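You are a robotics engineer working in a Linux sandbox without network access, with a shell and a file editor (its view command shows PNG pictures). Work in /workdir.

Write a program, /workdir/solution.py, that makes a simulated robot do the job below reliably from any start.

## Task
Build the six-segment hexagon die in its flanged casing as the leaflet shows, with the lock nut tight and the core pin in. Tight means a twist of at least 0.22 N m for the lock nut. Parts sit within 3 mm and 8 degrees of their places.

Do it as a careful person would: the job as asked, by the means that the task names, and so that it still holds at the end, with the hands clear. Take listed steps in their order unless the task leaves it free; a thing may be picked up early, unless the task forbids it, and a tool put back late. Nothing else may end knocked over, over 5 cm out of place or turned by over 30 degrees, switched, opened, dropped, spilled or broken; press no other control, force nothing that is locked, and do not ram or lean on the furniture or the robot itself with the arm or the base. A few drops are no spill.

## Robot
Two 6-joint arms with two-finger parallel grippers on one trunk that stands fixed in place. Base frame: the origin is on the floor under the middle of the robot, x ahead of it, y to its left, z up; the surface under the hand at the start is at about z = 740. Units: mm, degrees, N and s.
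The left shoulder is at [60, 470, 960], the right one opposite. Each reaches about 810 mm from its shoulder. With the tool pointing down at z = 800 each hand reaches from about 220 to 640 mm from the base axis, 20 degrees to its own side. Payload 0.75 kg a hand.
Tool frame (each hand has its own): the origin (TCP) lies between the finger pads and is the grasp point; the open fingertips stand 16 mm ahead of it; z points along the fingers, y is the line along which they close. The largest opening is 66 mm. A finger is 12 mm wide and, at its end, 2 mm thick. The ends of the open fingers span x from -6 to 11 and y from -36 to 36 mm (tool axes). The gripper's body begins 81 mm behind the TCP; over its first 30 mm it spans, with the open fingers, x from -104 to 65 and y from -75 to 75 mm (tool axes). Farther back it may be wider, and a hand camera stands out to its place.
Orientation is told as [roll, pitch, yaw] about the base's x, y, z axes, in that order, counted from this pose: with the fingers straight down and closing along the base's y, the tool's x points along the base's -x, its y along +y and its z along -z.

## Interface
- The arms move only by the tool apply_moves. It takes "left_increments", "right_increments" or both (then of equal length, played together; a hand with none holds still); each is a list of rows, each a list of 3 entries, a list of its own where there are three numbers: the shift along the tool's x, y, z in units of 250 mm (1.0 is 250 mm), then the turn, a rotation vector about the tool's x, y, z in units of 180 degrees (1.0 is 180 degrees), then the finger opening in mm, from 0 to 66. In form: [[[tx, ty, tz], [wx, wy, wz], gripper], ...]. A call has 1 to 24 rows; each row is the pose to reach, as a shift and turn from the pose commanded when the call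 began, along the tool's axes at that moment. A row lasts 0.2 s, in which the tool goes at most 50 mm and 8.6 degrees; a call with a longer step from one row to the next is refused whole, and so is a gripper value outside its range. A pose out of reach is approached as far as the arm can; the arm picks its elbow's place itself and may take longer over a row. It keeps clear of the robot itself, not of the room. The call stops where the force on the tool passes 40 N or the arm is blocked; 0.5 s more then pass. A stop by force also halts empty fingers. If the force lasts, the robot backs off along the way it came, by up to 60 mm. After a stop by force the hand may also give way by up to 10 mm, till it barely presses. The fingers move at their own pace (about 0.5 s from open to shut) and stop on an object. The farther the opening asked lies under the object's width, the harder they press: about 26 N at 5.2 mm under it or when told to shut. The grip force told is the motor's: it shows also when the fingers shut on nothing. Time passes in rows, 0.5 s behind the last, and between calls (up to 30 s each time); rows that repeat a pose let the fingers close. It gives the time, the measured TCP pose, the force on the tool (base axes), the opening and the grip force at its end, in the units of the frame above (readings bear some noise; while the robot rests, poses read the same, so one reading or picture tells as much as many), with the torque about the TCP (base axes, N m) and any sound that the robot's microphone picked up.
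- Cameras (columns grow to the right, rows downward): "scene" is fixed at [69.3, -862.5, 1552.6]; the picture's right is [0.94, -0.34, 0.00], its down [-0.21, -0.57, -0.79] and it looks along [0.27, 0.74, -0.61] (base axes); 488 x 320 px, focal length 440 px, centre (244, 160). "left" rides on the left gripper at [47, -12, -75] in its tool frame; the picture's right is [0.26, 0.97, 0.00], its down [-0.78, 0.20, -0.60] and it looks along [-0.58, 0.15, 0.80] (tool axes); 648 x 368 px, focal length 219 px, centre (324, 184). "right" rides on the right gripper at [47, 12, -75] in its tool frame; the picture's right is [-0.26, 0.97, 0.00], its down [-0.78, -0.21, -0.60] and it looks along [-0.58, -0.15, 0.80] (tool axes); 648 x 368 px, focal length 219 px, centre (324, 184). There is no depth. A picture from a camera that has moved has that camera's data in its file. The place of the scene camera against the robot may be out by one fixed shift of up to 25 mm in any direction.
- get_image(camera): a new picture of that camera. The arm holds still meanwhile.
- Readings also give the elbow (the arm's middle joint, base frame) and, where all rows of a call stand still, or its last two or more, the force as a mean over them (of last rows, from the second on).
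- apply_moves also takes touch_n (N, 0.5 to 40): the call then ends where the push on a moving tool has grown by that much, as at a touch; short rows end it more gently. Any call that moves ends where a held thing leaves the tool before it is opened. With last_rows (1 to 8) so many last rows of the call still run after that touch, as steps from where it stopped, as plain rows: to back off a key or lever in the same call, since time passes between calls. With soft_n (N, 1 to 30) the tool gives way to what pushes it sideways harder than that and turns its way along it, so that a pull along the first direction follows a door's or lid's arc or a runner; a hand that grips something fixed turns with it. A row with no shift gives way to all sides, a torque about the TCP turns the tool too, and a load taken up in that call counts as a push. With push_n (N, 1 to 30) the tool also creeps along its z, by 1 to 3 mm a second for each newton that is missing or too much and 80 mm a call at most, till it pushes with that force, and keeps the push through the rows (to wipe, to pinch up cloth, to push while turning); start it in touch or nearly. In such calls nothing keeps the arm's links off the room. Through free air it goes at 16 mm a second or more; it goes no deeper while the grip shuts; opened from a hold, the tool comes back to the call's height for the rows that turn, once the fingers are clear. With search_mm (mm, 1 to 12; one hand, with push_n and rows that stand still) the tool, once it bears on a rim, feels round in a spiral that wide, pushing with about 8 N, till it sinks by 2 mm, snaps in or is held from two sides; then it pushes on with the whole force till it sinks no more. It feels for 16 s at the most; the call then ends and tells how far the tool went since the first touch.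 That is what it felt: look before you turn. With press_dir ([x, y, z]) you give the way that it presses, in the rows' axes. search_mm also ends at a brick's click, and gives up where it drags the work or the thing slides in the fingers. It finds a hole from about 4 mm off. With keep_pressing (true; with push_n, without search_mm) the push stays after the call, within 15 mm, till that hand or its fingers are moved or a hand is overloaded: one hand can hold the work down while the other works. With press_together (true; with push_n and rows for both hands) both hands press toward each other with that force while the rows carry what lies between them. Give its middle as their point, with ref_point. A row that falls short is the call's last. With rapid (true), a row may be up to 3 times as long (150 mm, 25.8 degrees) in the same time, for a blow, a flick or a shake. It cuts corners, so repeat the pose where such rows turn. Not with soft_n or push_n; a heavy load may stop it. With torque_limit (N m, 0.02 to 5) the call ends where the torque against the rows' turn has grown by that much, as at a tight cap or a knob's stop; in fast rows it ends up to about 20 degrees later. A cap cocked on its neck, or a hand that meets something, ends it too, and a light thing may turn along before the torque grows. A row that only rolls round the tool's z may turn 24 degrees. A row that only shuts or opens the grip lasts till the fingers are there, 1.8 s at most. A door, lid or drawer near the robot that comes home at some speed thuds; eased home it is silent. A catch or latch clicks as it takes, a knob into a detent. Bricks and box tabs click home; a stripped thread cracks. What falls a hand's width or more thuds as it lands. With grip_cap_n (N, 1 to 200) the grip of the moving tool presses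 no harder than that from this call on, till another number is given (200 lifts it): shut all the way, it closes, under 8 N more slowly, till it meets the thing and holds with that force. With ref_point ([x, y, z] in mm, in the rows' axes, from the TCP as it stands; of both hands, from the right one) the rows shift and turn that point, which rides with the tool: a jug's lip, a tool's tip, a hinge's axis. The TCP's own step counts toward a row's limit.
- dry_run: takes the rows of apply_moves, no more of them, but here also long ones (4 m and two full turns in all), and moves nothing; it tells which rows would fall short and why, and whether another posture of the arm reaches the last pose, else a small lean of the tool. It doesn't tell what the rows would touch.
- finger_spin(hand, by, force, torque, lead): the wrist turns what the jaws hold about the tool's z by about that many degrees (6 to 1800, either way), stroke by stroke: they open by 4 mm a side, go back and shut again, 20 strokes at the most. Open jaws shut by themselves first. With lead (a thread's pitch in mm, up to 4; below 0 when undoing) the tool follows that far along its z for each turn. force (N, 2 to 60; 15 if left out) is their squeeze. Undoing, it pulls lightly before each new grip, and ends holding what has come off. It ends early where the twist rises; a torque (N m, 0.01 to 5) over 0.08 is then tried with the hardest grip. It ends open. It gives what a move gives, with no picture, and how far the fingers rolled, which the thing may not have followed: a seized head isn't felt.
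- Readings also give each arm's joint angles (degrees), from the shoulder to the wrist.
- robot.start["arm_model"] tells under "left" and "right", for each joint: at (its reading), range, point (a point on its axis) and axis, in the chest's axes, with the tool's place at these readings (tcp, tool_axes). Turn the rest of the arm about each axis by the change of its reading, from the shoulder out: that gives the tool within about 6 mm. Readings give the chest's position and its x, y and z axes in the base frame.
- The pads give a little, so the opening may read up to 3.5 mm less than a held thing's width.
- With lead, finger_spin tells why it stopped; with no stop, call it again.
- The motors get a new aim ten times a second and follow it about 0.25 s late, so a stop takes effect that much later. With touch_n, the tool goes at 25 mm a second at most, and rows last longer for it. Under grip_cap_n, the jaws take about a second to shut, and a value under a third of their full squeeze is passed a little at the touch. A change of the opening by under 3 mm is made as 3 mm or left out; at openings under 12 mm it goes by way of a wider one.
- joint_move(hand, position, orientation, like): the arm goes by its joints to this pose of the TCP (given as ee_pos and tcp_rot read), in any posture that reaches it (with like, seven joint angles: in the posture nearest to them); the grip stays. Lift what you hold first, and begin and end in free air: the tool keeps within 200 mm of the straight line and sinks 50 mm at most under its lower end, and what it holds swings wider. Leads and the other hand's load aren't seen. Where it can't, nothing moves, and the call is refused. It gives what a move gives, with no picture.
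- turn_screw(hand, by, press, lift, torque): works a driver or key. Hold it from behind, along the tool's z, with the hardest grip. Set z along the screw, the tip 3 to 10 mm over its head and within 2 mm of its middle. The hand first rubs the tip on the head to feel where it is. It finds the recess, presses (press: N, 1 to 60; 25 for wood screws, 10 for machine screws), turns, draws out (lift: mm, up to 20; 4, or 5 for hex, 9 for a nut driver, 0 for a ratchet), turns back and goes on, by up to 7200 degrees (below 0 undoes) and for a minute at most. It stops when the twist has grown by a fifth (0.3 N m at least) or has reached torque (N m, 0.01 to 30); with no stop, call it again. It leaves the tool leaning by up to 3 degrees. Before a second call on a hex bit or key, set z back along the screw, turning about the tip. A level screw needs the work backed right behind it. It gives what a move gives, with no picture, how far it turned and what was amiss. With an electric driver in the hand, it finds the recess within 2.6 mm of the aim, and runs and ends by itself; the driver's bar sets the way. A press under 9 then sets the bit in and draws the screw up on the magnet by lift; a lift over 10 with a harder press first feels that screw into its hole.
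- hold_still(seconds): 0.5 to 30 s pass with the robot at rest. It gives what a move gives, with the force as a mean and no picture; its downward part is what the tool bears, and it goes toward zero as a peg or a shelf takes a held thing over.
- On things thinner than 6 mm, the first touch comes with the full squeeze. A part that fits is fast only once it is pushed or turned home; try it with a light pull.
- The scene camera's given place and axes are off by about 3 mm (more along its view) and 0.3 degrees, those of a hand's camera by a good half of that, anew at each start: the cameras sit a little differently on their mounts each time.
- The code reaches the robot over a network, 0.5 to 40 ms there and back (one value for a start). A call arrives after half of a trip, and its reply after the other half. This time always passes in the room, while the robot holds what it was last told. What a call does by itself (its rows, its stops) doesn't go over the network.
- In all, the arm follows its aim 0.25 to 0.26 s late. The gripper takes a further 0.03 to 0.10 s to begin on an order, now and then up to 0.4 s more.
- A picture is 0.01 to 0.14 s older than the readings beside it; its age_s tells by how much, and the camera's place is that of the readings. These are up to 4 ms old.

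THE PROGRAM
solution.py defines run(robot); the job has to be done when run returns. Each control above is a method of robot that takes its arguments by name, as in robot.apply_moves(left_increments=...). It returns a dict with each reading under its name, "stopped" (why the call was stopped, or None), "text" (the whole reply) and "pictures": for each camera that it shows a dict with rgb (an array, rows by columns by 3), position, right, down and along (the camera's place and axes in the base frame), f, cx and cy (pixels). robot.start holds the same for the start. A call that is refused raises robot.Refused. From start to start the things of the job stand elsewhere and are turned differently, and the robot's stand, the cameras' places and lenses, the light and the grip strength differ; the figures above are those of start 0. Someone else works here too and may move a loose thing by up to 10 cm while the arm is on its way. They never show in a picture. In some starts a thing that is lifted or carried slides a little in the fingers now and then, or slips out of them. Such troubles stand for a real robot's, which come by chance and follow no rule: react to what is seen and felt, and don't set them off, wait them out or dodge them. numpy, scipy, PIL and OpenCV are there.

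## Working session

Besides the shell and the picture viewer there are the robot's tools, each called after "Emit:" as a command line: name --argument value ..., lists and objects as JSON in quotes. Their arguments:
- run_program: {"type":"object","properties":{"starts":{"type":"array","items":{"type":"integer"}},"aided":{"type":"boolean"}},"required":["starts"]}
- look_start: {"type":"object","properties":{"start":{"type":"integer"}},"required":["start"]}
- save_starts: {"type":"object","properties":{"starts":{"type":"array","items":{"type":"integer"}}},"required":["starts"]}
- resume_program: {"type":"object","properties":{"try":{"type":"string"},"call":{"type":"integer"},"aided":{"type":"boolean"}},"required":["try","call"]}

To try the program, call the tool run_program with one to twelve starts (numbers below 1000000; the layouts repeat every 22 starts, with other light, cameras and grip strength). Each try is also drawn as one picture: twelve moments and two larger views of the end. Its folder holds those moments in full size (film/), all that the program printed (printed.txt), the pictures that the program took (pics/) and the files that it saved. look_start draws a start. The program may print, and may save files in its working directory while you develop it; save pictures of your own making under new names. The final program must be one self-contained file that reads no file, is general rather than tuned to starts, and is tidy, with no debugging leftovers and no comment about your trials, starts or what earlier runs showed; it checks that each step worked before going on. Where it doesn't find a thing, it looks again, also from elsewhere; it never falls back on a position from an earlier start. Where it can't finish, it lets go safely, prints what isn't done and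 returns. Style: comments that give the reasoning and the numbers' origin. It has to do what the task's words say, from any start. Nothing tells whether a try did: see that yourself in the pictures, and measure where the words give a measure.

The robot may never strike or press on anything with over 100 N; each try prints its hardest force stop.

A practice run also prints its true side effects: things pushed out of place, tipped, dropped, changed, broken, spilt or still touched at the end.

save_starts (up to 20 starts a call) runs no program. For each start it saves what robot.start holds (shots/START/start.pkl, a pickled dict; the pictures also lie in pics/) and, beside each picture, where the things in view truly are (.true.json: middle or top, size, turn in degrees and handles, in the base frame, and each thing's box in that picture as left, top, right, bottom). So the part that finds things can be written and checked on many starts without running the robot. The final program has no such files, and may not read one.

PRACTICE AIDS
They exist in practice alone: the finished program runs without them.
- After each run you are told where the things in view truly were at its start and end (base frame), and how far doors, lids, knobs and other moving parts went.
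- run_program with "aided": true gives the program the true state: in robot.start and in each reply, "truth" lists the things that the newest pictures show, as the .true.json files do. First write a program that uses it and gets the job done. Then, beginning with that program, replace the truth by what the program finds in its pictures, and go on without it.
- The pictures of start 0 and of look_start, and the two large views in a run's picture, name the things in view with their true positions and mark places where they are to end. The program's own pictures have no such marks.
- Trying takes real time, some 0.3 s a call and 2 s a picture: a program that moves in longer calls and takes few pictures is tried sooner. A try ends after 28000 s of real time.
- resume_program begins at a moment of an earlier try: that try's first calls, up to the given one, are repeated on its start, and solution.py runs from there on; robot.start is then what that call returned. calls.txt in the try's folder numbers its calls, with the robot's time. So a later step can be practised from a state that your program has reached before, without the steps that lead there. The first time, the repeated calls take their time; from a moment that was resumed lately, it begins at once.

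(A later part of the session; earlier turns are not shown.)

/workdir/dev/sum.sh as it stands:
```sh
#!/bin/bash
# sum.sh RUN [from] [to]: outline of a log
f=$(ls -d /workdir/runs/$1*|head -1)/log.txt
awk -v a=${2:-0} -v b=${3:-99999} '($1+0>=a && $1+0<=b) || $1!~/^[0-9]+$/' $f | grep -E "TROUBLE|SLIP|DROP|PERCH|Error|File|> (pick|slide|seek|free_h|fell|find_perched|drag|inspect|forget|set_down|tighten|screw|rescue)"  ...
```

Emit:
run_program --starts '[121,122,123,124,125,126,127,128,129,130,131,134]'

```text
start 121: the program ran to its end; ended at 555 s after 315 calls; force stops 0; side effects: none; picture: runs/036_start121/film.png
truly, at the start (base frame, mm): flanged casing middle [394.0, 50.0, 757.0], turned 128.0 degrees; hex ejector middle [297.0, 41.0, 759.0], turned -173.0 degrees; carbide segment middle [582.0, -94.0, 754.0], turned 146.0 degrees; carbide segment middle [352.0, 252.0, 754.0], turned -17.0 degrees; carbide segment middle [527.0, 181.0, 754.0], turned -130.0 degrees; carbide segment middle [386.0, -80.0, 754.0], turned -137.0 degrees; carbide segment middle [306.0, -3.0, 754.0], turned 80.0 degrees; carbide segment middle [338.0, -52.0, 754.0], turned -52.0 degrees; clamp ring middle [274.0, -151.0, 748.0], turned 30.0 degrees; core pin middle [519.0, -128.0, 779.0], turned -70.0 degrees; lock nut middle [420.0, -171.0, 755.0], turned 90.0 degrees; pin block middle [512.0, -109.0, 753.0], turned -70.0 degrees
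truly, at the end (base frame, mm): flanged casing middle [394.0, 49.0, 757.0], turned 128.0 degrees; hex ejector middle [394.0, 49.0, 767.0], turned -112.0 degrees; carbide segment middle [582.0, -94.0, 754.0], turned 146.0 degrees; carbide segment middle [407.0, 51.0, 776.0], turned 8.0 degrees; carbide segment middle [216.0, 170.0, 746.0], turned -89.0 degrees; carbide segment middle [386.0, -80.0, 754.0], turned -137.0 degrees; carbide segment middle [399.0, 61.0, 776.0], turned 68.0 degrees; carbide segment middle [386.0, 59.0, 776.0], turned 128.0 degrees; clamp ring middle [274.0, -151.0, 748.0], turned 30.0 degrees; core pin middle [519.0, -128.0, 779.0], turned -70.0 degrees; lock nut middle [420.0, -171.0, 755.0], turned 90.0 degrees; keeper disc middle [390.0, 425.0, 748.0], turned -75.0 degrees; blue piercing punch middle [510.0, 371.0, 779.0], turned -90.0 degrees; yellow hexagon punch middle [510.0, 415.0, 778.0], turned -90.0 degrees; pin block middle [512.0, -109.0, 753.0], turned -70.0 degrees; punch stand middle [510.0, 415.0, 752.0], turned -90.0 degrees
Trouble: the left arm's move ended early (stopped in row 6 (left hand): the held thing left the tool; the commanded pose is now the measured one)
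Trouble: the left arm's move ended early (stopped in row 19 (left hand): the held thing left the tool; the commanded pose is now the measured one)
Trouble: the left arm's move ended early (fell short)
Trouble: the left arm's move ended early (fell short)
Trouble: the left arm's move ended early (fell short)
Trouble: the left arm's move ended early (fell short)
Trouble: the left arm's move ended early (fell short)
Trouble: the left arm's move ended early (fell short)
Not done: segment, ring, nut, tight nut, pin
calls 315 real 779 cpu 67 {'joint': (15, 10), 'apply': (239, 491), 'get_i': (61, 68)}

start 122: the program ran to its end; ended at 1173 s after 704 calls; force stops 0; side effects: none; picture: runs/036_start122/film.png
truly, at the start (base frame, mm): flanged casing middle [476.0, 84.0, 757.0], turned 105.0 degrees; hex ejector middle [306.0, -341.0, 759.0], turned -75.0 degrees; carbide segment middle [608.0, -94.0, 754.0], turned 86.0 degrees; carbide segment middle [505.0, -30.0, 754.0], turned -38.0 degrees; carbide segment middle [296.0, 92.0, 754.0], turned -151.0 degrees; carbide segment middle [443.0, -147.0, 754.0], turned 29.0 degrees; carbide segment middle [580.0, -39.0, 754.0], turned -128.0 degrees; carbide segment middle [397.0, -9.0, 754.0], turned -178.0 degrees; clamp ring middle [422.0, -249.0, 748.0], turned 23.0 degrees; core pin middle [573.0, -321.0, 779.0], turned -79.0 degrees; lock nut middle [363.0, -108.0, 755.0], turned -126.0 degrees; blue piercing punch middle [560.0, 271.0, 779.0], turned -90.0 degrees; keeper disc middle [440.0, 325.0, 748.0], turned -75.0 degrees; thumb nut middle [335.0, 350.0, 748.0], turned -90.0 degrees; pin block middle [569.0, -300.0, 753.0], turned -79.0 degrees; yellow hexagon punch middle [560.0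, 315.0, 778.0], turned -90.0 degrees
truly, at the end (base frame, mm): flanged casing middle [330.0, 2.0, 757.0], turned 83.0 degrees; hex ejector middle [330.0, 2.0, 767.0], turned -37.0 degrees; carbide segment middle [342.0, 8.0, 776.0], turned 23.0 degrees; carbide segment middle [341.0, -5.0, 776.0], turned -37.0 degrees; carbide segment middle [320.0, 10.0, 776.0], turned 143.0 degrees; carbide segment middle [328.0, -10.0, 776.0], turned -97.0 degrees; carbide segment middle [332.0, 15.0, 776.0], turned 83.0 degrees; carbide segment middle [318.0, -2.0, 776.0], turned -157.0 degrees; core pin middle [330.0, 2.0, 781.0], turned -55.0 degrees; lock nut middle [330.0, 2.0, 781.0], turned 38.0 degrees; thumb nut middle [335.0, 350.0, 748.0], turned -90.0 degrees; keeper disc middle [440.0, 325.0, 748.0], turned -75.0 degrees; cassette base middle [465.0, 480.0, 769.0], turned -90.0 degrees; red upsetting punch middle [560.0, 359.0, 779.0], turned -90.0 degrees; yellow hexagon punch middle [560.0, 315.0, 778.0], turned -90.0 degrees; blue piercing punch middle [560.0, 271.0, 779.0], turned -90.0 degrees
Trouble: the right arm's move ended early (dropped)
Trouble: the right arm's move ended early (dropped)
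Trouble: the right arm's move ended early (dropped)
The die is built; the nut bore 0.33 N m.
calls 704 real 1665 cpu 61 {'joint': (20, 19), 'apply': (556, 1363), 'get_i': (128, 139)}

start 123: the program ran to its end; ended at 840 s after 503 calls; force stops 0; side effects: none; picture: runs/036_start123/film.png
truly, at the start (base frame, mm): flanged casing middle [376.0, -107.0, 757.0], turned 31.0 degrees; hex ejector middle [343.0, 50.0, 759.0], turned -62.0 degrees; carbide segment middle [467.0, -48.0, 754.0], turned -179.0 degrees; carbide segment middle [317.0, -197.0, 754.0], turned 94.0 degrees; carbide segment middle [339.0, 133.0, 754.0], turned 113.0 degrees; carbide segment middle [422.0, 79.0, 754.0], turned 97.0 degrees; carbide segment middle [565.0, -210.0, 754.0], turned -16.0 degrees; carbide segment middle [266.0, 49.0, 754.0], turned 83.0 degrees; clamp ring middle [419.0, -296.0, 748.0], turned 64.0 degrees; core pin middle [497.0, -279.0, 779.0], turned -95.0 degrees; lock nut middle [570.0, -82.0, 755.0], turned 84.0 degrees; pin block middle [499.0, -258.0, 753.0], turned -95.0 degrees; blue piercing punch middle [510.0, 321.0, 779.0], turned -90.0 degrees
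truly, at the end (base frame, mm): flanged casing middle [318.0, 12.0, 757.0], turned 5.0 degrees; hex ejector middle [318.0, 12.0, 767.0], turned -115.0 degrees; carbide segment middle [305.0, 11.0, 776.0], turned -175.0 degrees; carbide segment middle [323.0, 23.0, 776.0], turned 65.0 degrees; carbide segment middle [312.0, 0.0, 776.0], turned -116.0 degrees; carbide segment middle [325.0, 2.0, 776.0], turned -55.0 degrees; carbide segment middle [330.0, 13.0, 776.0], turned 5.0 degrees; carbide segment middle [311.0, 22.0, 776.0], turned 125.0 degrees; clamp ring middle [318.0, 12.0, 782.0], turned 65.0 degrees; core pin middle [318.0, 12.0, 781.0], turned -116.0 degrees; lock nut middle [318.0, 12.0, 781.0], turned 106.0 degrees; thumb nut middle [285.0, 400.0, 748.0], turned -90.0 degrees; keeper disc middle [390.0, 375.0, 748.0], turned -75.0 degrees; cassette base middle [415.0, 530.0, 769.0], turned -90.0 degrees; red upsetting punch middle [510.0, 409.0, 779.0], turned -90.0 degrees; yellow hexagon punch middle [510.0, 365.0, 778.0], turned -90.0 degrees
Trouble: the right arm's move ended early (dropped)
The die is built; the nut bore 0.35 N m.
calls 503 real 1326 cpu 75 {'joint': (16, 11), 'apply': (396, 988), 'get_i': (91, 102)}

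start 124: the program ran to its end; ended at 966 s after 566 calls; force stops 0; side effects: none; picture: runs/036_start124/film.png
truly, at the start (base frame, mm): flanged casing middle [392.0, -17.0, 757.0], turned -106.0 degrees; hex ejector middle [579.0, 118.0, 759.0], turned -124.0 degrees; carbide segment middle [423.0, 141.0, 754.0], turned -93.0 degrees; carbide segment middle [382.0, 305.0, 754.0], turned -94.0 degrees; carbide segment middle [366.0, 173.0, 754.0], turned -121.0 degrees; carbide segment middle [512.0, 80.0, 754.0], turned -78.0 degrees; carbide segment middle [281.0, 131.0, 754.0], turned 161.0 degrees; carbide segment middle [569.0, 65.0, 754.0], turned 53.0 degrees; clamp ring middle [285.0, 55.0, 748.0], turned 61.0 degrees; core pin middle [593.0, -55.0, 779.0], turned -94.0 degrees; lock nut middle [418.0, -137.0, 755.0], turned 112.0 degrees; blue piercing punch middle [510.0, 421.0, 779.0], turned -90.0 degrees; yellow hexagon punch middle [510.0, 465.0, 778.0], turned -90.0 degrees; keeper disc middle [390.0, 475.0, 748.0], turned -75.0 degrees; thumb nut middle [285.0, 500.0, 748.0], turned -90.0 degrees; punch stand middle [510.0, 465.0, 752.0], turned -90.0 degrees
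truly, at the end (base frame, mm): flanged casing middle [290.0, -19.0, 757.0], turned -123.0 degrees; hex ejector middle [290.0, -19.0, 767.0], turned 176.0 degrees; carbide segment middle [284.0, -8.0, 776.0], turned 117.0 degrees; carbide segment middle [295.0, -30.0, 776.0], turned -64.0 degrees; carbide segment middle [297.0, -8.0, 776.0], turned 56.0 degrees; carbide segment middle [277.0, -18.0, 776.0], turned 176.0 degrees; carbide segment middle [302.0, -20.0, 776.0], turned -4.0 degrees; core pin middle [290.0, -19.0, 781.0], turned 118.0 degrees; lock nut middle [290.0, -19.0, 781.0], turned 36.0 degrees; pin block middle [593.0, -35.0, 753.0], turned -95.0 degrees
Trouble: the left arm's move ended early (dropped)
Trouble: the right arm's move ended early (dropped)
The die is built; the nut bore 0.30 N m.
calls 566 real 1519 cpu 94 {'joint': (18, 16), 'apply': (445, 1142), 'get_i': (103, 108)}

start 125: the program ran to its end; ended at 870 s after 504 calls; force stops 0; side effects: none; picture: runs/036_start125/film.png
truly, at the start (base frame, mm): flanged casing middle [520.0, 161.0, 757.0], turned -122.0 degrees; hex ejector middle [396.0, -159.0, 759.0], turned 54.0 degrees; carbide segment middle [454.0, 68.0, 754.0], turned 73.0 degrees; carbide segment middle [424.0, 115.0, 754.0], turned -82.0 degrees; carbide segment middle [374.0, -20.0, 754.0], turned -29.0 degrees; carbide segment middle [406.0, 456.0, 754.0], turned 21.0 degrees; carbide segment middle [287.0, 189.0, 754.0], turned -142.0 degrees; carbide segment middle [338.0, 116.0, 754.0], turned -155.0 degrees; clamp ring middle [262.0, -52.0, 748.0], turned -33.0 degrees; core pin middle [526.0, -38.0, 779.0], turned -112.0 degrees; lock nut middle [354.0, -87.0, 755.0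], turned -62.0 degrees; pin block middle [534.0, -19.0, 753.0], turned -112.0 degrees
truly, at the end (base frame, mm): flanged casing middle [305.0, 11.0, 757.0], turned -148.0 degrees; hex ejector middle [304.0, 12.0, 767.0], turned 92.0 degrees; carbide segment middle [315.0, 19.0, 776.0], turned 32.0 degrees; carbide segment middle [293.0, 18.0, 776.0], turned 152.0 degrees; carbide segment middle [316.0, 6.0, 776.0], turned -28.0 degrees; carbide segment middle [304.0, 24.0, 776.0], turned 92.0 degrees; carbide segment middle [305.0, -1.0, 776.0], turned -88.0 degrees; carbide segment middle [293.0, 5.0, 776.0], turned -148.0 degrees; clamp ring middle [304.0, 11.0, 782.0], turned -28.0 degrees; core pin middle [304.0, 12.0, 781.0], turned -123.0 degrees; lock nut middle [305.0, 11.0, 781.0], turned -172.0 degrees; thumb nut middle [285.0, 600.0, 748.0], turned -90.0 degrees; pin block middle [532.0, -20.0, 753.0], turned -113.0 degrees; keeper disc middle [390.0, 575.0, 748.0], turned -75.0 degrees; blue piercing punch middle [510.0, 521.0, 779.0], turned -90.0 degrees; yellow hexagon punch middle [510.0, 565.0, 778.0], turned -90.0 degrees
The die is built; the nut bore 0.32 N m.
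calls 504 real 1379 cpu 70 {'joint': (14, 12), 'apply': (403, 1046), 'get_i': (87, 97)}

start 126: the program ran to its end; ended at 1222 s after 720 calls; force stops 0; side effects: none; picture: runs/036_start126/film.png
truly, at the start (base frame, mm): flanged casing middle [429.0, 288.0, 757.0], turned 163.0 degrees; hex ejector middle [587.0, 121.0, 759.0], turned -18.0 degrees; carbide segment middle [381.0, -66.0, 754.0], turned 173.0 degrees; carbide segment middle [475.0, 87.0, 754.0], turned 135.0 degrees; carbide segment middle [560.0, 216.0, 754.0], turned 35.0 degrees; carbide segment middle [386.0, 177.0, 754.0], turned 69.0 degrees; carbide segment middle [637.0, 215.0, 754.0], turned 111.0 degrees; carbide segment middle [472.0, 127.0, 754.0], turned 39.0 degrees; clamp ring middle [361.0, -176.0, 748.0], turned -162.0 degrees; core pin middle [472.0, -86.0, 779.0], turned -109.0 degrees; lock nut middle [577.0, 25.0, 755.0], turned -75.0 degrees; pin block middle [479.0, -66.0, 753.0], turned -109.0 degrees; thumb nut middle [385.0, 500.0, 748.0], turned -90.0 degrees; blue piercing punch middle [610.0, 421.0, 779.0], turned -90.0 degrees; keeper disc middle [490.0, 475.0, 748.0], turned -75.0 degrees; yellow hexagon punch middle [610.0, 465.0, 778.0], turned -90.0 degrees
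truly, at the end (base frame, mm): flanged casing middle [432.0, 287.0, 757.0], turned 148.0 degrees; hex ejector middle [432.0, 287.0, 767.0], turned 88.0 degrees; carbide segment middle [421.0, 294.0, 776.0], turned 147.0 degrees; carbide segment middle [431.0, 274.0, 776.0], turned -92.0 degrees; carbide segment middle [443.0, 280.0, 776.0], turned -32.0 degrees; carbide segment middle [432.0, 299.0, 776.0], turned 87.0 degrees; carbide segment middle [443.0, 293.0, 776.0], turned 28.0 degrees; core pin middle [432.0, 287.0, 781.0], turned 53.0 degrees; lock nut middle [432.0, 287.0, 781.0], turned -4.0 degrees; blue piercing punch middle [610.0, 421.0, 779.0], turned -90.0 degrees; keeper disc middle [490.0, 475.0, 748.0], turned -75.0 degrees; yellow hexagon punch middle [610.0, 465.0, 778.0], turned -90.0 degrees; thumb nut middle [385.0, 500.0, 748.0], turned -90.0 degrees; punch stand middle [610.0, 465.0, 752.0], turned -90.0 degrees; red upsetting punch middle [610.0, 509.0, 779.0], turned -90.0 degrees; cassette base middle [515.0, 630.0, 769.0], turned -90.0 degrees
Trouble: the left arm's move ended early (dropped)
Trouble: the left arm's move ended early (stopped in row 13 (left hand): the held thing left the tool; the commanded pose is now the measured one)
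Trouble: the left arm's move ended early (stopped in row 7 (left hand): the held thing left the tool; the commanded pose is now the measured one)
Trouble: the left arm's move ended early (dropped)
Trouble: the right arm's move ended early (dropped)
Trouble: the fingers did not get round the pin
Trouble: the left arm's move ended early (dropped)
The die is built; the nut bore 0.32 N m.
calls 720 real 1762 cpu 84 {'joint': (26, 22), 'apply': (558, 1372), 'get_i': (136, 149)}

start 127: the program ran to its end; ended at 1159 s after 680 calls; force stops 0; side effects: none; picture: runs/036_start127/film.png
truly, at the start (base frame, mm): flanged casing middle [571.0, 202.0, 757.0], turned -163.0 degrees; hex ejector middle [617.0, -125.0, 759.0], turned -71.0 degrees; carbide segment middle [420.0, 258.0, 754.0], turned 49.0 degrees; carbide segment middle [355.0, -75.0, 754.0], turned -32.0 degrees; carbide segment middle [460.0, 96.0, 754.0], turned 170.0 degrees; carbide segment middle [525.0, -112.0, 754.0], turned -82.0 degrees; carbide segment middle [355.0, 24.0, 754.0], turned -159.0 degrees; carbide segment middle [446.0, 325.0, 754.0], turned -153.0 degrees; clamp ring middle [366.0, 90.0, 748.0], turned -28.0 degrees; core pin middle [450.0, -104.0, 779.0], turned -54.0 degrees; lock nut middle [528.0, 51.0, 755.0], turned -114.0 degrees; pin block middle [438.0, -87.0, 753.0], turned -54.0 degrees; blue piercing punch middle [560.0, 471.0, 779.0], turned -90.0 degrees; yellow hexagon punch middle [560.0, 515.0, 778.0], turned -90.0 degrees; keeper disc middle [440.0, 525.0, 748.0], turned -75.0 degrees; red upsetting punch middle [560.0, 559.0, 779.0], turned -90.0 degrees
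truly, at the end (base frame, mm): flanged casing middle [539.0, 211.0, 757.0], turned 177.0 degrees; hex ejector middle [539.0, 211.0, 767.0], turned -2.0 degrees; carbide segment middle [552.0, 210.0, 776.0], turned -3.0 degrees; carbide segment middle [533.0, 200.0, 776.0], turned -122.0 degrees; carbide segment middle [546.0, 221.0, 776.0], turned 58.0 degrees; carbide segment middle [527.0, 211.0, 776.0], turned 178.0 degrees; carbide segment middle [545.0, 199.0, 776.0], turned -63.0 degrees; core pin middle [539.0, 211.0, 781.0], turned -39.0 degrees; lock nut middle [539.0, 211.0, 781.0], turned -72.0 degrees; leaflet middle [761.0, 195.0, 873.0], turned -87.0 degrees; blue piercing punch middle [560.0, 471.0, 779.0], turned -90.0 degrees; yellow hexagon punch middle [560.0, 515.0, 778.0], turned -90.0 degrees; punch stand middle [560.0, 515.0, 752.0], turned -90.0 degrees; pin block middle [439.0, -88.0, 753.0], turned -54.0 degrees; keeper disc middle [440.0, 525.0, 748.0], turned -75.0 degrees; thumb nut middle [335.0, 550.0, 748.0], turned -90.0 degrees
Trouble: the left arm's move ended early (dropped)
Trouble: the left arm's move ended early (dropped)
Trouble: the left arm's move ended early (dropped)
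Trouble: the left arm's move ended early (dropped)
The die is built; the nut bore 0.38 N m.
calls 680 real 1667 cpu 64 {'joint': (22, 18), 'apply': (540, 1342), 'get_i': (118, 127)}

start 128: the program ran to its end; ended at 891 s after 523 calls; force stops 0; side effects: none; picture: runs/036_start128/film.png
truly, at the start (base frame, mm): flanged casing middle [382.0, 262.0, 757.0], turned 47.0 degrees; hex ejector middle [557.0, 120.0, 759.0], turned -24.0 degrees; carbide segment middle [444.0, 181.0, 754.0], turned -68.0 degrees; carbide segment middle [278.0, -25.0, 754.0], turned 65.0 degrees; carbide segment middle [333.0, -35.0, 754.0], turned 124.0 degrees; carbide segment middle [361.0, 100.0, 754.0], turned 107.0 degrees; carbide segment middle [326.0, 178.0, 754.0], turned -174.0 degrees; carbide segment middle [377.0, 57.0, 754.0], turned -98.0 degrees; clamp ring middle [562.0, 48.0, 748.0], turned -80.0 degrees; core pin middle [400.0, -155.0, 779.0], turned -78.0 degrees; lock nut middle [436.0, -6.0, 755.0], turned 176.0 degrees; blue piercing punch middle [510.0, 421.0, 779.0], turned -90.0 degrees; yellow hexagon punch middle [510.0, 465.0, 778.0], turned -90.0 degrees; red upsetting punch middle [510.0, 509.0, 779.0], turned -90.0 degrees; keeper disc middle [390.0, 475.0, 748.0], turned -75.0 degrees; punch stand middle [510.0, 465.0, 752.0], turned -90.0 degrees
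truly, at the end (base frame, mm): flanged casing middle [304.0, 11.0, 757.0], turned 34.0 degrees; hex ejector middle [304.0, 11.0, 767.0], turned -26.0 degrees; carbide segment middle [305.0, -1.0, 776.0], turned -86.0 degrees; carbide segment middle [303.0, 24.0, 776.0], turned 94.0 degrees; carbide segment middle [315.0, 6.0, 776.0], turned -26.0 degrees; carbide segment middle [315.0, 18.0, 776.0], turned 34.0 degrees; carbide segment middle [294.0, 4.0, 776.0], turned -146.0 degrees; carbide segment middle [293.0, 17.0, 776.0], turned 154.0 degrees; core pin middle [304.0, 11.0, 781.0], turned -58.0 degrees; lock nut middle [304.0, 11.0, 781.0], turned 123.0 degrees; pin block middle [395.0, -135.0, 753.0], turned -79.0 degrees; keeper disc middle [390.0, 475.0, 748.0], turned -75.0 degrees; blue piercing punch middle [510.0, 421.0, 779.0], turned -90.0 degrees; yellow hexagon punch middle [510.0, 465.0, 778.0], turned -90.0 degrees; red upsetting punch middle [510.0, 509.0, 779.0], turned -90.0 degrees; punch stand middle [510.0, 465.0, 752.0], turned -90.0 degrees
Trouble: the left arm's move ended early (dropped)
The die is built; the nut bore 0.31 N m.
calls 523 real 1370 cpu 67 {'joint': (16, 15), 'apply': (412, 1084), 'get_i': (95, 109)}

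start 129: the program ran to its end; ended at 1082 s after 630 calls; force stops 0; side effects: none; picture: runs/036_start129/film.png
truly, at the start (base frame, mm): flanged casing middle [414.0, -105.0, 757.0], turned -73.0 degrees; hex ejector middle [520.0, -121.0, 759.0], turned 88.0 degrees; carbide segment middle [307.0, 158.0, 754.0], turned 118.0 degrees; carbide segment middle [560.0, 69.0, 754.0], turned 105.0 degrees; carbide segment middle [489.0, 86.0, 754.0], turned -91.0 degrees; carbide segment middle [528.0, -65.0, 754.0], turned -32.0 degrees; carbide segment middle [491.0, -7.0, 754.0], turned -161.0 degrees; carbide segment middle [627.0, -189.0, 754.0], turned 10.0 degrees; clamp ring middle [523.0, 215.0, 748.0], turned 147.0 degrees; core pin middle [522.0, -236.0, 779.0], turned -97.0 degrees; lock nut middle [401.0, -215.0, 755.0], turned 113.0 degrees; pin block middle [525.0, -215.0, 753.0], turned -97.0 degrees; blue piercing punch middle [560.0, 371.0, 779.0], turned -90.0 degrees; thumb nut middle [335.0, 450.0, 748.0], turned -90.0 degrees; keeper disc middle [440.0, 425.0, 748.0], turned -75.0 degrees; yellow hexagon punch middle [560.0, 415.0, 778.0], turned -90.0 degrees
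truly, at the end (base frame, mm): flanged casing middle [334.0, 1.0, 757.0], turned -90.0 degrees; hex ejector middle [334.0, 1.0, 767.0], turned 90.0 degrees; carbide segment middle [345.0, -5.0, 776.0], turned -29.0 degrees; carbide segment middle [345.0, 8.0, 776.0], turned 31.0 degrees; carbide segment middle [323.0, -5.0, 776.0], turned -149.0 degrees; carbide segment middle [334.0, -11.0, 776.0], turned -89.0 degrees; carbide segment middle [323.0, 7.0, 776.0], turned 151.0 degrees; carbide segment middle [334.0, 14.0, 776.0], turned 91.0 degrees; clamp ring middle [334.0, 1.0, 782.0], turned 152.0 degrees; core pin middle [334.0, 1.0, 781.0], turned -97.0 degrees; lock nut middle [334.0, 1.0, 781.0], turned 71.0 degrees; keeper disc middle [440.0, 425.0, 748.0], turned -75.0 degrees; pin block middle [522.0, -217.0, 753.0], turned -100.0 degrees; cassette base middle [465.0, 580.0, 769.0], turned -90.0 degrees; yellow hexagon punch middle [560.0, 415.0, 778.0], turned -90.0 degrees; blue piercing punch middle [560.0, 371.0, 779.0], turned -90.0 degrees
Trouble: the right arm's move ended early (stopped in row 7 (right hand): the held thing left the tool; the commanded pose is now the measured one)
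Trouble: the right arm's move ended early (stopped in row 7 (right hand): the held thing left the tool; the commanded pose is now the measured one)
Trouble: the right arm's move ended early (dropped)
Trouble: the right arm's move ended early (dropped)
The die is built; the nut bore 0.32 N m.
calls 630 real 1604 cpu 75 {'joint': (22, 18), 'apply': (494, 1255), 'get_i': (114, 120)}

start 130: the program ran to its end; ended at 1019 s after 599 calls; force stops 0; side effects: none; picture: runs/036_start130/film.png
truly, at the start (base frame, mm): flanged casing middle [308.0, -172.0, 757.0], turned -98.0 degrees; hex ejector middle [399.0, -67.0, 759.0], turned -76.0 degrees; carbide segment middle [443.0, -111.0, 754.0], turned -149.0 degrees; carbide segment middle [513.0, -102.0, 754.0], turned 136.0 degrees; carbide segment middle [426.0, 264.0, 754.0], turned 18.0 degrees; carbide segment middle [493.0, -188.0, 754.0], turned 134.0 degrees; carbide segment middle [472.0, 93.0, 754.0], turned -81.0 degrees; carbide segment middle [385.0, -22.0, 754.0], turned -147.0 degrees; clamp ring middle [400.0, 60.0, 748.0], turned 129.0 degrees; core pin middle [581.0, -256.0, 779.0], turned -97.0 degrees; lock nut middle [538.0, 8.0, 755.0], turned -110.0 degrees; pin block middle [584.0, -235.0, 753.0], turned -97.0 degrees; blue piercing punch middle [560.0, 371.0, 779.0], turned -90.0 degrees; thumb nut middle [335.0, 450.0, 748.0], turned -90.0 degrees; keeper disc middle [440.0, 425.0, 748.0], turned -75.0 degrees; yellow hexagon punch middle [560.0, 415.0, 778.0], turned -90.0 degrees
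truly, at the end (base frame, mm): flanged casing middle [334.0, -5.0, 757.0], turned -115.0 degrees; hex ejector middle [334.0, -5.0, 767.0], turned -55.0 degrees; carbide segment middle [321.0, -6.0, 776.0], turned -175.0 degrees; carbide segment middle [347.0, -4.0, 776.0], turned 5.0 degrees; carbide segment middle [341.0, -15.0, 776.0], turned -55.0 degrees; carbide segment middle [339.0, 7.0, 776.0], turned 65.0 degrees; carbide segment middle [329.0, -16.0, 776.0], turned -115.0 degrees; carbide segment middle [327.0, 5.0, 776.0], turned 125.0 degrees; core pin middle [334.0, -5.0, 781.0], turned -85.0 degrees; lock nut middle [334.0, -5.0, 781.0], turned -121.0 degrees; keeper disc middle [440.0, 425.0, 748.0], turned -75.0 degrees; cassette base middle [465.0, 580.0, 769.0], turned -90.0 degrees; yellow hexagon punch middle [560.0, 415.0, 778.0], turned -90.0 degrees; blue piercing punch middle [560.0, 371.0, 779.0], turned -90.0 degrees; red upsetting punch middle [560.0, 459.0, 779.0], turned -90.0 degrees; punch stand middle [560.0, 415.0, 752.0], turned -90.0 degrees
Trouble: the right arm's move ended early (dropped)
Trouble: the left arm's move ended early (dropped)
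Trouble: the right arm's move ended early (dropped)
Trouble: the right arm's move ended early (dropped)
The die is built; the nut bore 0.39 N m.
calls 599 real 1601 cpu 91 {'joint': (22, 20), 'apply': (465, 1200), 'get_i': (112, 125)}

start 131: the program ran to its end; ended at 1284 s after 750 calls; force stops 0; side effects: none; picture: runs/036_start131/film.png
truly, at the start (base frame, mm): flanged casing middle [316.0, -193.0, 757.0], turned -117.0 degrees; hex ejector middle [282.0, -105.0, 759.0], turned 0.0 degrees; carbide segment middle [531.0, 87.0, 754.0], turned 55.0 degrees; carbide segment middle [480.0, 293.0, 754.0], turned -67.0 degrees; carbide segment middle [393.0, 111.0, 754.0], turned -35.0 degrees; carbide segment middle [410.0, 159.0, 754.0], turned 59.0 degrees; carbide segment middle [453.0, 244.0, 754.0], turned -85.0 degrees; carbide segment middle [413.0, 272.0, 754.0], turned 29.0 degrees; clamp ring middle [353.0, 9.0, 748.0], turned 83.0 degrees; core pin middle [562.0, -160.0, 779.0], turned -66.0 degrees; lock nut middle [427.0, -154.0, 755.0], turned 59.0 degrees; pin block middle [553.0, -141.0, 753.0], turned -66.0 degrees
truly, at the end (base frame, mm): flanged casing middle [319.0, -189.0, 757.0], turned -136.0 degrees; hex ejector middle [319.0, -189.0, 767.0], turned -17.0 degrees; carbide segment middle [310.0, -197.0, 776.0], turned -137.0 degrees; carbide segment middle [316.0, -176.0, 776.0], turned 103.0 degrees; carbide segment middle [331.0, -192.0, 776.0], turned -17.0 degrees; carbide segment middle [307.0, -185.0, 776.0], turned 163.0 degrees; carbide segment middle [322.0, -201.0, 776.0], turned -77.0 degrees; clamp ring middle [319.0, -188.0, 782.0], turned 42.0 degrees; core pin middle [319.0,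 -188.0, 781.0], turned -64.0 degrees; lock nut middle [319.0, -189.0, 781.0], turned -29.0 degrees; pin block middle [552.0, -141.0, 753.0], turned -67.0 degrees; punch stand middle [510.0, 465.0, 752.0], turned -90.0 degrees
Trouble: the right arm's move ended early (dropped)
Trouble: the right arm's move ended early (dropped)
Trouble: the right arm's move ended early (dropped)
Trouble: the right arm's move ended early (dropped)
Trouble: the ring is not where it was
The die is built; the nut bore 0.35 N m.
calls 750 real 1864 cpu 104 {'joint': (28, 23), 'apply': (590, 1425), 'get_i': (132, 150)}

start 134: the program ran to its end; ended at 1456 s after 813 calls; force stops 0; side effects: none; picture: runs/036_start134/film.png
truly, at the start (base frame, mm): flanged casing middle [509.0, 43.0, 757.0], turned -76.0 degrees; hex ejector middle [467.0, -167.0, 759.0], turned -66.0 degrees; carbide segment middle [353.0, 124.0, 754.0], turned 9.0 degrees; carbide segment middle [454.0, 192.0, 754.0], turned 100.0 degrees; carbide segment middle [429.0, 82.0, 754.0], turned -157.0 degrees; carbide segment middle [642.0, 87.0, 754.0], turned 148.0 degrees; carbide segment middle [530.0, 163.0, 754.0], turned 133.0 degrees; carbide segment middle [434.0, -11.0, 754.0], turned 137.0 degrees; clamp ring middle [603.0, -162.0, 748.0], turned 72.0 degrees; core pin middle [611.0, -87.0, 779.0], turned -91.0 degrees; lock nut middle [470.0, -108.0, 755.0], turned -1.0 degrees; pin block middle [611.0, -66.0, 753.0], turned -91.0 degrees
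truly, at the end (base frame, mm): flanged casing middle [336.0, 16.0, 757.0], turned -100.0 degrees; hex ejector middle [336.0, 15.0, 767.0], turned -40.0 degrees; carbide segment middle [346.0, 7.0, 776.0], turned -40.0 degrees; carbide segment middle [348.0, 20.0, 776.0], turned 20.0 degrees; carbide segment middle [327.0, 24.0, 776.0], turned 140.0 degrees; carbide segment middle [335.0, 3.0, 776.0], turned -100.0 degrees; carbide segment middle [339.0, 28.0, 776.0], turned 80.0 degrees; carbide segment middle [324.0, 11.0, 776.0], turned -159.0 degrees; core pin middle [336.0, 16.0, 781.0], turned 89.0 degrees; lock nut middle [336.0, 16.0, 781.0], turned -71.0 degrees; pin block middle [610.0, -68.0, 753.0], turned -91.0 degrees; blue piercing punch middle [560.0, 471.0, 779.0], turned -90.0 degrees; punch stand middle [560.0, 515.0, 752.0], turned -90.0 degrees
Trouble: the left arm's move ended early (dropped)
Trouble: the ring is not where it was
Trouble: the right arm's move ended early (dropped)
Trouble: the left arm's move ended early (dropped)
Trouble: the right arm's move ended early (dropped)
The die is built; the nut bore 0.35 N m.
calls 813 real 2105 cpu 171 {'joint': (22, 16), 'apply': (646, 1642), 'get_i': (145, 163)}
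```

```bash
cd /workdir; W=130 dev/sum.sh 036_start121 200 | grep -v inspect | tail -24; grep -n "!!" runs/036_start121/log.txt | cut -c1-420 | tail -9; ls runs/036_start121 | grep cp | tr '\n' ' '
```

```text
220 > drag segment@[507 163 746] 
220 > slide left segment@[507 163 746] ( 90 w 27) [428 195 746] y-62
235 > drag segment@[419 184 746] 
235 > slide left segment@[419 184 746] ( 90 w 27) [380 195 746] y-36
248 > pick left segment@[369 183 746] ( 90 w 27)
260 > set_down left [274 184 753] y90
262 SLIP at (array([378.8, 176.6, 801]), 'segment') [299.7, 166.2, 806] [263.0, -421.0, 994]
263 TROUBLE the left arm's move ended early (stopped in row 19 (left hand): the held thing left the tool; the commanded pose is no
263 > forget segment@[291 183 794]
265 > seek segment [291 183 740]
286 > pick left segment@[212 170 746] ( 90 w 27)
289 TROUBLE the left arm's move ended early (fell short)
289 > pick left segment@[212 170 746] ( 90 w 27)
294 TROUBLE the left arm's move ended early (fell short)
294 > pick left segment@[212 170 746] ( 90 w 27)
299 TROUBLE the left arm's move ended early (fell short)
299 > pick left segment@[212 170 746] ( 90 w 27)
303 TROUBLE the left arm's move ended early (fell short)
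303 > pick left segment@[212 170 746] ( 90 w 27)
308 TROUBLE the left arm's move ended early (fell short)
308 > pick left segment@[212 170 746] ( 90 w 27)
313 TROUBLE the left arm's move ended early (fell short)
147: 165  288s    !! apply_moves left joints allow a turn about the tool's z of: [160.0, -180.0] | stopped in row 6 (left hand): the held thing left the tool; the commanded pose is now the measured one
277: 262  453s     !! apply_moves left joints allow a turn about the tool's z of: [320.0, -20.0] | stopped in row 19 (left hand): the held thing left the tool; the commanded pose is now the measured one
298: 288  501s     !! apply_moves left hand out of reach, approached as far as the arm can: row 1 (row 1: the arm would meet the robot's body; short by 8.0 mm and 0.0 degrees) | left joints allow a turn about the tool's z of: [0.0, 0.0]
306: 293  512s     !! apply_moves left hand out of reach, approached as far as the arm can: row 1 (row 1: the arm would meet the robot's body; short by 10.0 mm and 0.0 degrees) | left joints allow a turn about the tool's z of: [330.0, -10.0]
314: 298  523s     !! apply_moves left hand out of reach, approached as far as the arm can: row 1 (row 1: the arm would meet the robot's body; short by 10.0 mm and 0.0 degrees) | left joints allow a turn about the tool's z of: [140.0, -10.0]
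322: 302  529s     !! apply_moves left hand out of reach, approached as far as the arm can: row 1 (row 1: the arm would meet the robot's body; short by 6.0 mm and 0.0 degrees) | left joints allow a turn about the tool's z of: [150.0, -10.0]
330: 307  540s     !! apply_moves left hand out of reach, approached as far as the arm can: row 1 (row 1: the arm would meet the robot's body; short by 9.0 mm and 0.0 degrees) | left joints allow a turn about the tool's z of: [330.0, -10.0]
338: 312  550s     !! apply_moves left hand out of reach, approached as far as the arm can: row 1 (row 1: the arm would meet the robot's body; short by 9.0 mm and 0.0 degrees) | left joints allow a turn about the tool's z of: [150.0, -20.0]
cp116.pkl cp148.pkl cp186.pkl cp218.pkl cp235.pkl cp248.pkl cp286.pkl cp289.pkl cp294.pkl cp299.pkl cp303.pkl cp308.pkl cp56.pkl cp84.pkl 
```

```bash
cd /workdir && wc -l src/*.py && cat src/80_hands.py
```

```text
   123 src/10_base.py
   238 src/20_arm.py
   129 src/30_shapes.py
   170 src/40_view.py
   283 src/50_scene.py
   182 src/55_search.py
   107 src/60_grips.py
   287 src/70_bench.py
   212 src/80_hands.py
   564 src/90_job.py
  2295 total


# ---------------------------------------------------------------------------- picking and placing

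IN_HAND = np.array([.9, .3, 1.2, .6, 1.5, .6])     # the pads fix all but two shifts and one turn
SLIDING = np.array([.4, .05, .8, .1, 1, .1])        # what may change between two pictures
SEATED = np.array([.4, .4, .2, .8, .8, 1.5])        # a part's play in its seat
# Strains: comfortable, the most for building, and the most for taking a part. Towards full stretch, 606,
# the joints' play moves the hand by 5 mm.
COMFORT, LIMIT, STRETCH = 555, 566, 594


class Hands(Bench):
    """Taking parts up, seeing how they sit in the fingers, and setting them down."""

    def ease(self, arm, T):
        """How comfortably the arm works at these poses and just above: 0 at best, infinite if it can't."""
        q, strain = arm.readings(T)
        cost = (np.maximum(strain - COMFORT, 0) / 25) ** 2 + np.maximum(np.abs(q[..., 5]) - 60, 0) / 100
        cost = cost + np.maximum(24 - q[..., 4], 0) / 6     # a straight wrist has to swing far for a small move
        cost = cost + np.maximum(np.abs(q[..., 3]) - 90, 0) / 30
        wrist = T[..., :2, 3] - arm.links[2] * T[..., :2, 2]
        cost = cost + np.maximum(260 - norm(wrist, axis=-1), 0) / 20        # the trunk is near
        steep = T[..., 2, 2] < -.48     # flatter than 61 degrees, the gripper's body is on the table
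        return np.where(steep & (np.maximum(strain, arm.readings(raised(T, 35))[1]) < STRETCH), cost, np.inf)

    def plan(self, thing, places, purpose):
        """The best (cost, arm, grip, place) to bring a thing to a place, or None.
        `places` gives, for each arm that may do it, poses and their costs."""
        choices, best = grips(thing, purpose), (np.inf,)
        tools = np.array([grip.tool for grip in choices]).reshape(-1, 4, 4)
        takes = thing.pose() @ tools
        tried = sum(4 * (norm((takes - T) * [30, 30, 30, 1], axis=(1, 2)) < 15) for T in self.misses)
        for arm, (poses, costs) in places.items():
            take = np.maximum(self.ease(arm, takes), self.ease(arm, self.stand_off(takes))) + tried
            take += [grip.cost + .3 * (arm not in self.busy) for grip in choices]
            fit = np.flatnonzero(take < np.inf)
            totals = take[fit, None] + self.ease(arm, poses @ tools[fit, None]) + costs
            for i in np.argsort(totals.min(1, initial=np.inf))[:150]:
                grip, T = choices[fit[i]], takes[fit[i]]
                if totals[i].min(initial=np.inf) >= best[0]:
                    break
                gap = min(self.clearance(P, grip.opening, thing) for P in (T, self.stand_off(T)))
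                for k in np.argsort(totals[i])[:20 * (gap > (1 if thing.perched else 3))]:
                    cost = totals[i, k] + max(12 - gap, 0) / 5
                    if cost < best[0] and (purpose == "build"
                                           or self.clearance(poses[k] @ grip.tool, grip.opening, thing) > 8):
                        best = cost, arm, grip, poses[k]
        return best if best[0] < np.inf else None

    @staticmethod
    def stand_off(T, distance=38):
        """Before and above a grip, where the camera has the part in full view."""
        return raised(T @ pose([0, 0, -distance * .8]), distance * .2)

    def grasp(self, arm, thing, grip):
        """Closes the fingers on a thing, after two close looks at it."""
        self.misses.append(thing.pose() @ grip.tool)        # until it has worked
        self.travel(arm, self.stand_off(thing.pose() @ grip.tool))
        arm.fingers(grip.opening)
        for distance in (38, 20):
            arm.settle(self.stand_off(thing.pose() @ grip.tool, distance), 2.5, 2)
            self.behold(arm, thing)
            if norm(arm.miss(thing.pose() @ grip.tool)[3:]) > 25:
                raise Trouble("the %s is turned otherwise than it seemed" % thing.kind)
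        T = thing.pose() @ grip.tool
        arm.settle(self.stand_off(T, 14), 1.5, 2)
        arm.move(T, 30, free=False)
        if norm(arm.miss(T)[:3]) < 5:       # else a finger has landed on something
            arm.settle(T, .9, 5)
        there = norm(arm.miss(T)[:3]) < 3.5
        if there:
            arm.fingers(grip.shut)
        if not there or abs(arm.opening + 1.5 - grip.width) > 3:     # the pads give by 1.5 mm
            if there:
                self.forget(thing)
            arm.fingers(grip.opening)
            arm.move(self.stand_off(T), 60, free=False)
            raise Trouble("the fingers did not get round the " + thing.kind)
        self.misses.pop()

    @staticmethod
    def haul(arm, shift):
        """Drags what the hand holds. The soft arm trails its aim, so the aim goes on by as much, then eases off."""
        goal = pose(shift) @ arm.true_pose()
        arm.move(goal, 30, free=False)
        arm.move(pose(arm.miss(goal)[:3] * [1, 1, 0]) @ goal, 30, free=False)
        arm.move(arm.true_pose(), 20, free=False)

    def slide(self, arm, thing, grip, place):
        """Takes a thing along the table to a place."""
        self.grasp(arm, thing, grip)
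        local = inverse(arm.true_pose()) @ thing.local
        try:
            self.haul(arm, (place - thing.local)[:3, 3] + UP * (2 if thing.kind == "casing" else .5))
        finally:
            self.scene.put(thing, resting(thing.kind, arm.true_pose() @ local))
            arm.fingers(grip.opening)
        self.withdraw(arm, thing)

    def withdraw(self, arm, thing):
        arm.move(self.over(arm, self.stand_off(arm.true_pose()), TABLE), 60, free=False)
        self.behold(arm, thing)

    def pick(self, arm, thing, grip):
        self.grasp(arm, thing, grip)
        T = thing.pose() @ grip.tool
        self.attach(arm, thing, grip)
        arm.move(raised(T, 28), 50, free=thing.kind != "pin")

    def behold(self, arm, thing):
        if self.confirm([self.look(arm)], thing) < THERE:
            self.forget(thing)
            raise Trouble("the %s is not where it was" % thing.kind)

    def attach(self, arm, thing, grip):
        """The closing pads centre the part and turn it parallel to them."""
        slip = pose_step(pose(-PAD) @ inverse(arm.true_pose()) @ thing.pose() @ grip.tool @ pose(PAD))
        local = pose(PAD) @ step_pose(slip * [1, 0, 1, 0, 1, 0]) @ pose(-PAD) @ inverse(grip.tool)
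        self.scene.put(thing, local, arm, IN_HAND, pose(PAD))
        arm.held, arm.width, thing.perched = thing, arm.opening, False
        arm.doubt[:, 0, 0] += (SAG * WEIGHTS[thing.kind] / 25) ** 2

    def check_hold(self, arm):
        if arm.held and arm.opening < arm.width - 3:
            raise Trouble("the %s has slipped out" % arm.held.kind)

    def fit_held(self, view, margin=0.0):
        """Finds how the part sits in the fingers now. Many poses along the line of sight look alike,
        so the likeliest counts: no change, or else a slide the way its weight pulls.
        Where other edges lie behind the part, a change has to show by some `margin`."""
        arm, thing = view.arm, view.arm.held
        self.check_hold(arm)
        down = -view.tool[2, :3] * [1, 0, 1]
        down /= norm(down)
        along, across = grid((-4.9, -4.2), (12, 4.2), .7).reshape(-1, 3).T[:2]
        slides = np.outer(along, down) + np.outer(across, np.cross(down, [0, 1, 0]))
        angles = np.arange(-20, 21, 2.0)
        turned = [pose(PAD, about(1, a)) @ pose(-PAD) @ thing.local for a in angles]
        scores = match([view], thing.shape, [view.tool @ T for T in turned], slides @ view.tool[:3, :3].T, -np.inf)
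        scores -= np.maximum(.008 * along, -.015 * along) + .02 * np.abs(across) + .006 * np.abs(angles[:, None])
        k, i = np.unravel_index(scores.argmax(), scores.shape)
        if scores[k, i] >= scores[angles == 0, norm(slides, axis=1) < .8].max() + margin:
            self.scene.revise(thing, pose(slides[i]) @ turned[k], SLIDING, pose(PAD))
            self.scene.adjust([view], [thing], CLOSE)

    def examine(self, arm, goal):
        """On the way to a goal, looks at the held part where there is bare mat behind it."""
        now, hull = arm.true_pose()[:3, 3], apply(arm.held.local, arm.held.shape.hull[::5])
        goal = self.over(arm, goal, TABLE + 40)
        tools = np.array([pose(shift) @ goal for shift in grid((-150, -150), (150, 150), 25).reshape(-1, 3)])
        eye, points = apply(goal, arm.mount[:3, 3]), apply(goal, hull)
        behind = np.concatenate([eye + (points - eye) * (TABLE + z - eye[2]) / (points[:, 2:] - eye[2]) for z in (0, 30)])
        behind = behind + (tools - goal)[:, None, :3, 3]
        gap = inside(self.mat, behind)
        for thing in self.scene.things:
            if thing.parent is None:
                gap = np.minimum(gap, -inside(outline_of(thing.corners()), behind))
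        way = norm(tools[:, :3, 3] - now, axis=1) + 1.5 * norm(tools[:, :3, 3] - goal[:3, 3], axis=1)
        costs = self.ease(arm, tools) + way / 100 + np.maximum(15 - gap.min(1), 0) / 4
        for T in tools[np.argsort(costs)][:np.isfinite(costs).sum()]:
            T = self.over(arm, T, self.tops(T[:3, 3], T[:3, 3], 75))
            if self.clearance(T, arm.grip, arm.held) > 12:
                self.travel(arm, T)
                break
        self.fit_held(self.look(arm))

    def release(self, arm, local, parent=None, play=16):
        """Opens the fingers by `play`; the part is then expected at `local`."""
        thing, arm.held = arm.held, None
        self.scene.put(thing, local, parent, SEATED if parent else ON_TABLE)
        arm.doubt[:, 0, 0] += (SAG * WEIGHTS[thing.kind] / 25) ** 2
        arm.fingers(min(arm.opening + 1.5 + play, 66))

    def set_down(self, arm, place):
        """Puts the held part on the table."""
        thing = arm.held

        def tool(height):
            return raised(place, height) @ inverse(thing.local)

        self.travel(arm, tool(15))
        view = self.look(arm)
        self.fit_held(view)
        near = [t for t in self.scene.things if t is not thing and norm(t.middle() - thing.middle()) < 160]
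        self.scene.adjust([view], near)
        arm.move(tool(6), 40)
        arm.settle(tool(6), 2, 2)
        for depth in (1.5, 4, 7):       # till the table holds the hand up
            arm.move(tool(-depth), 20, free=False)
            if arm.miss(tool(-depth))[2] < -1.2:
                break
        self.check_hold(arm)
        arm.move(arm.true_pose(), 20, free=False)
        thing.seat = None
        self.release(arm, resting(thing.kind, thing.pose()))
        self.withdraw(arm, thing)

    def free_spots(self, thing, room):
        """Points of the mat that have this much room round them."""
        spots = grid((240, -320), (560, 340), 12).reshape(-1, 3) + TABLE * UP
        gap = inside(self.mat, spots) + room - thing.shape.radius + 8
        for other in self.scene.things:
            if other is not thing and other.parent is None:
                gap = np.minimum(gap, -inside(outline_of(other.corners()), spots))
        return spots[gap > room], gap[gap > room] - room

    def strain(self, arm, points, height=55):
        """The arm's strain with the fingers upright over these points."""
        T = np.tile(pose(R=tool_axes(0)), np.shape(points)[:-1] + (1, 1))
        T[..., :3, 3] = points * [1, 1, 0] + (TABLE + height) * UP
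        return np.minimum(arm.readings(T)[1], 606) + np.maximum(norm(T[..., :3, 3] - arm.shoulder, axis=-1) - 630, 0)
```

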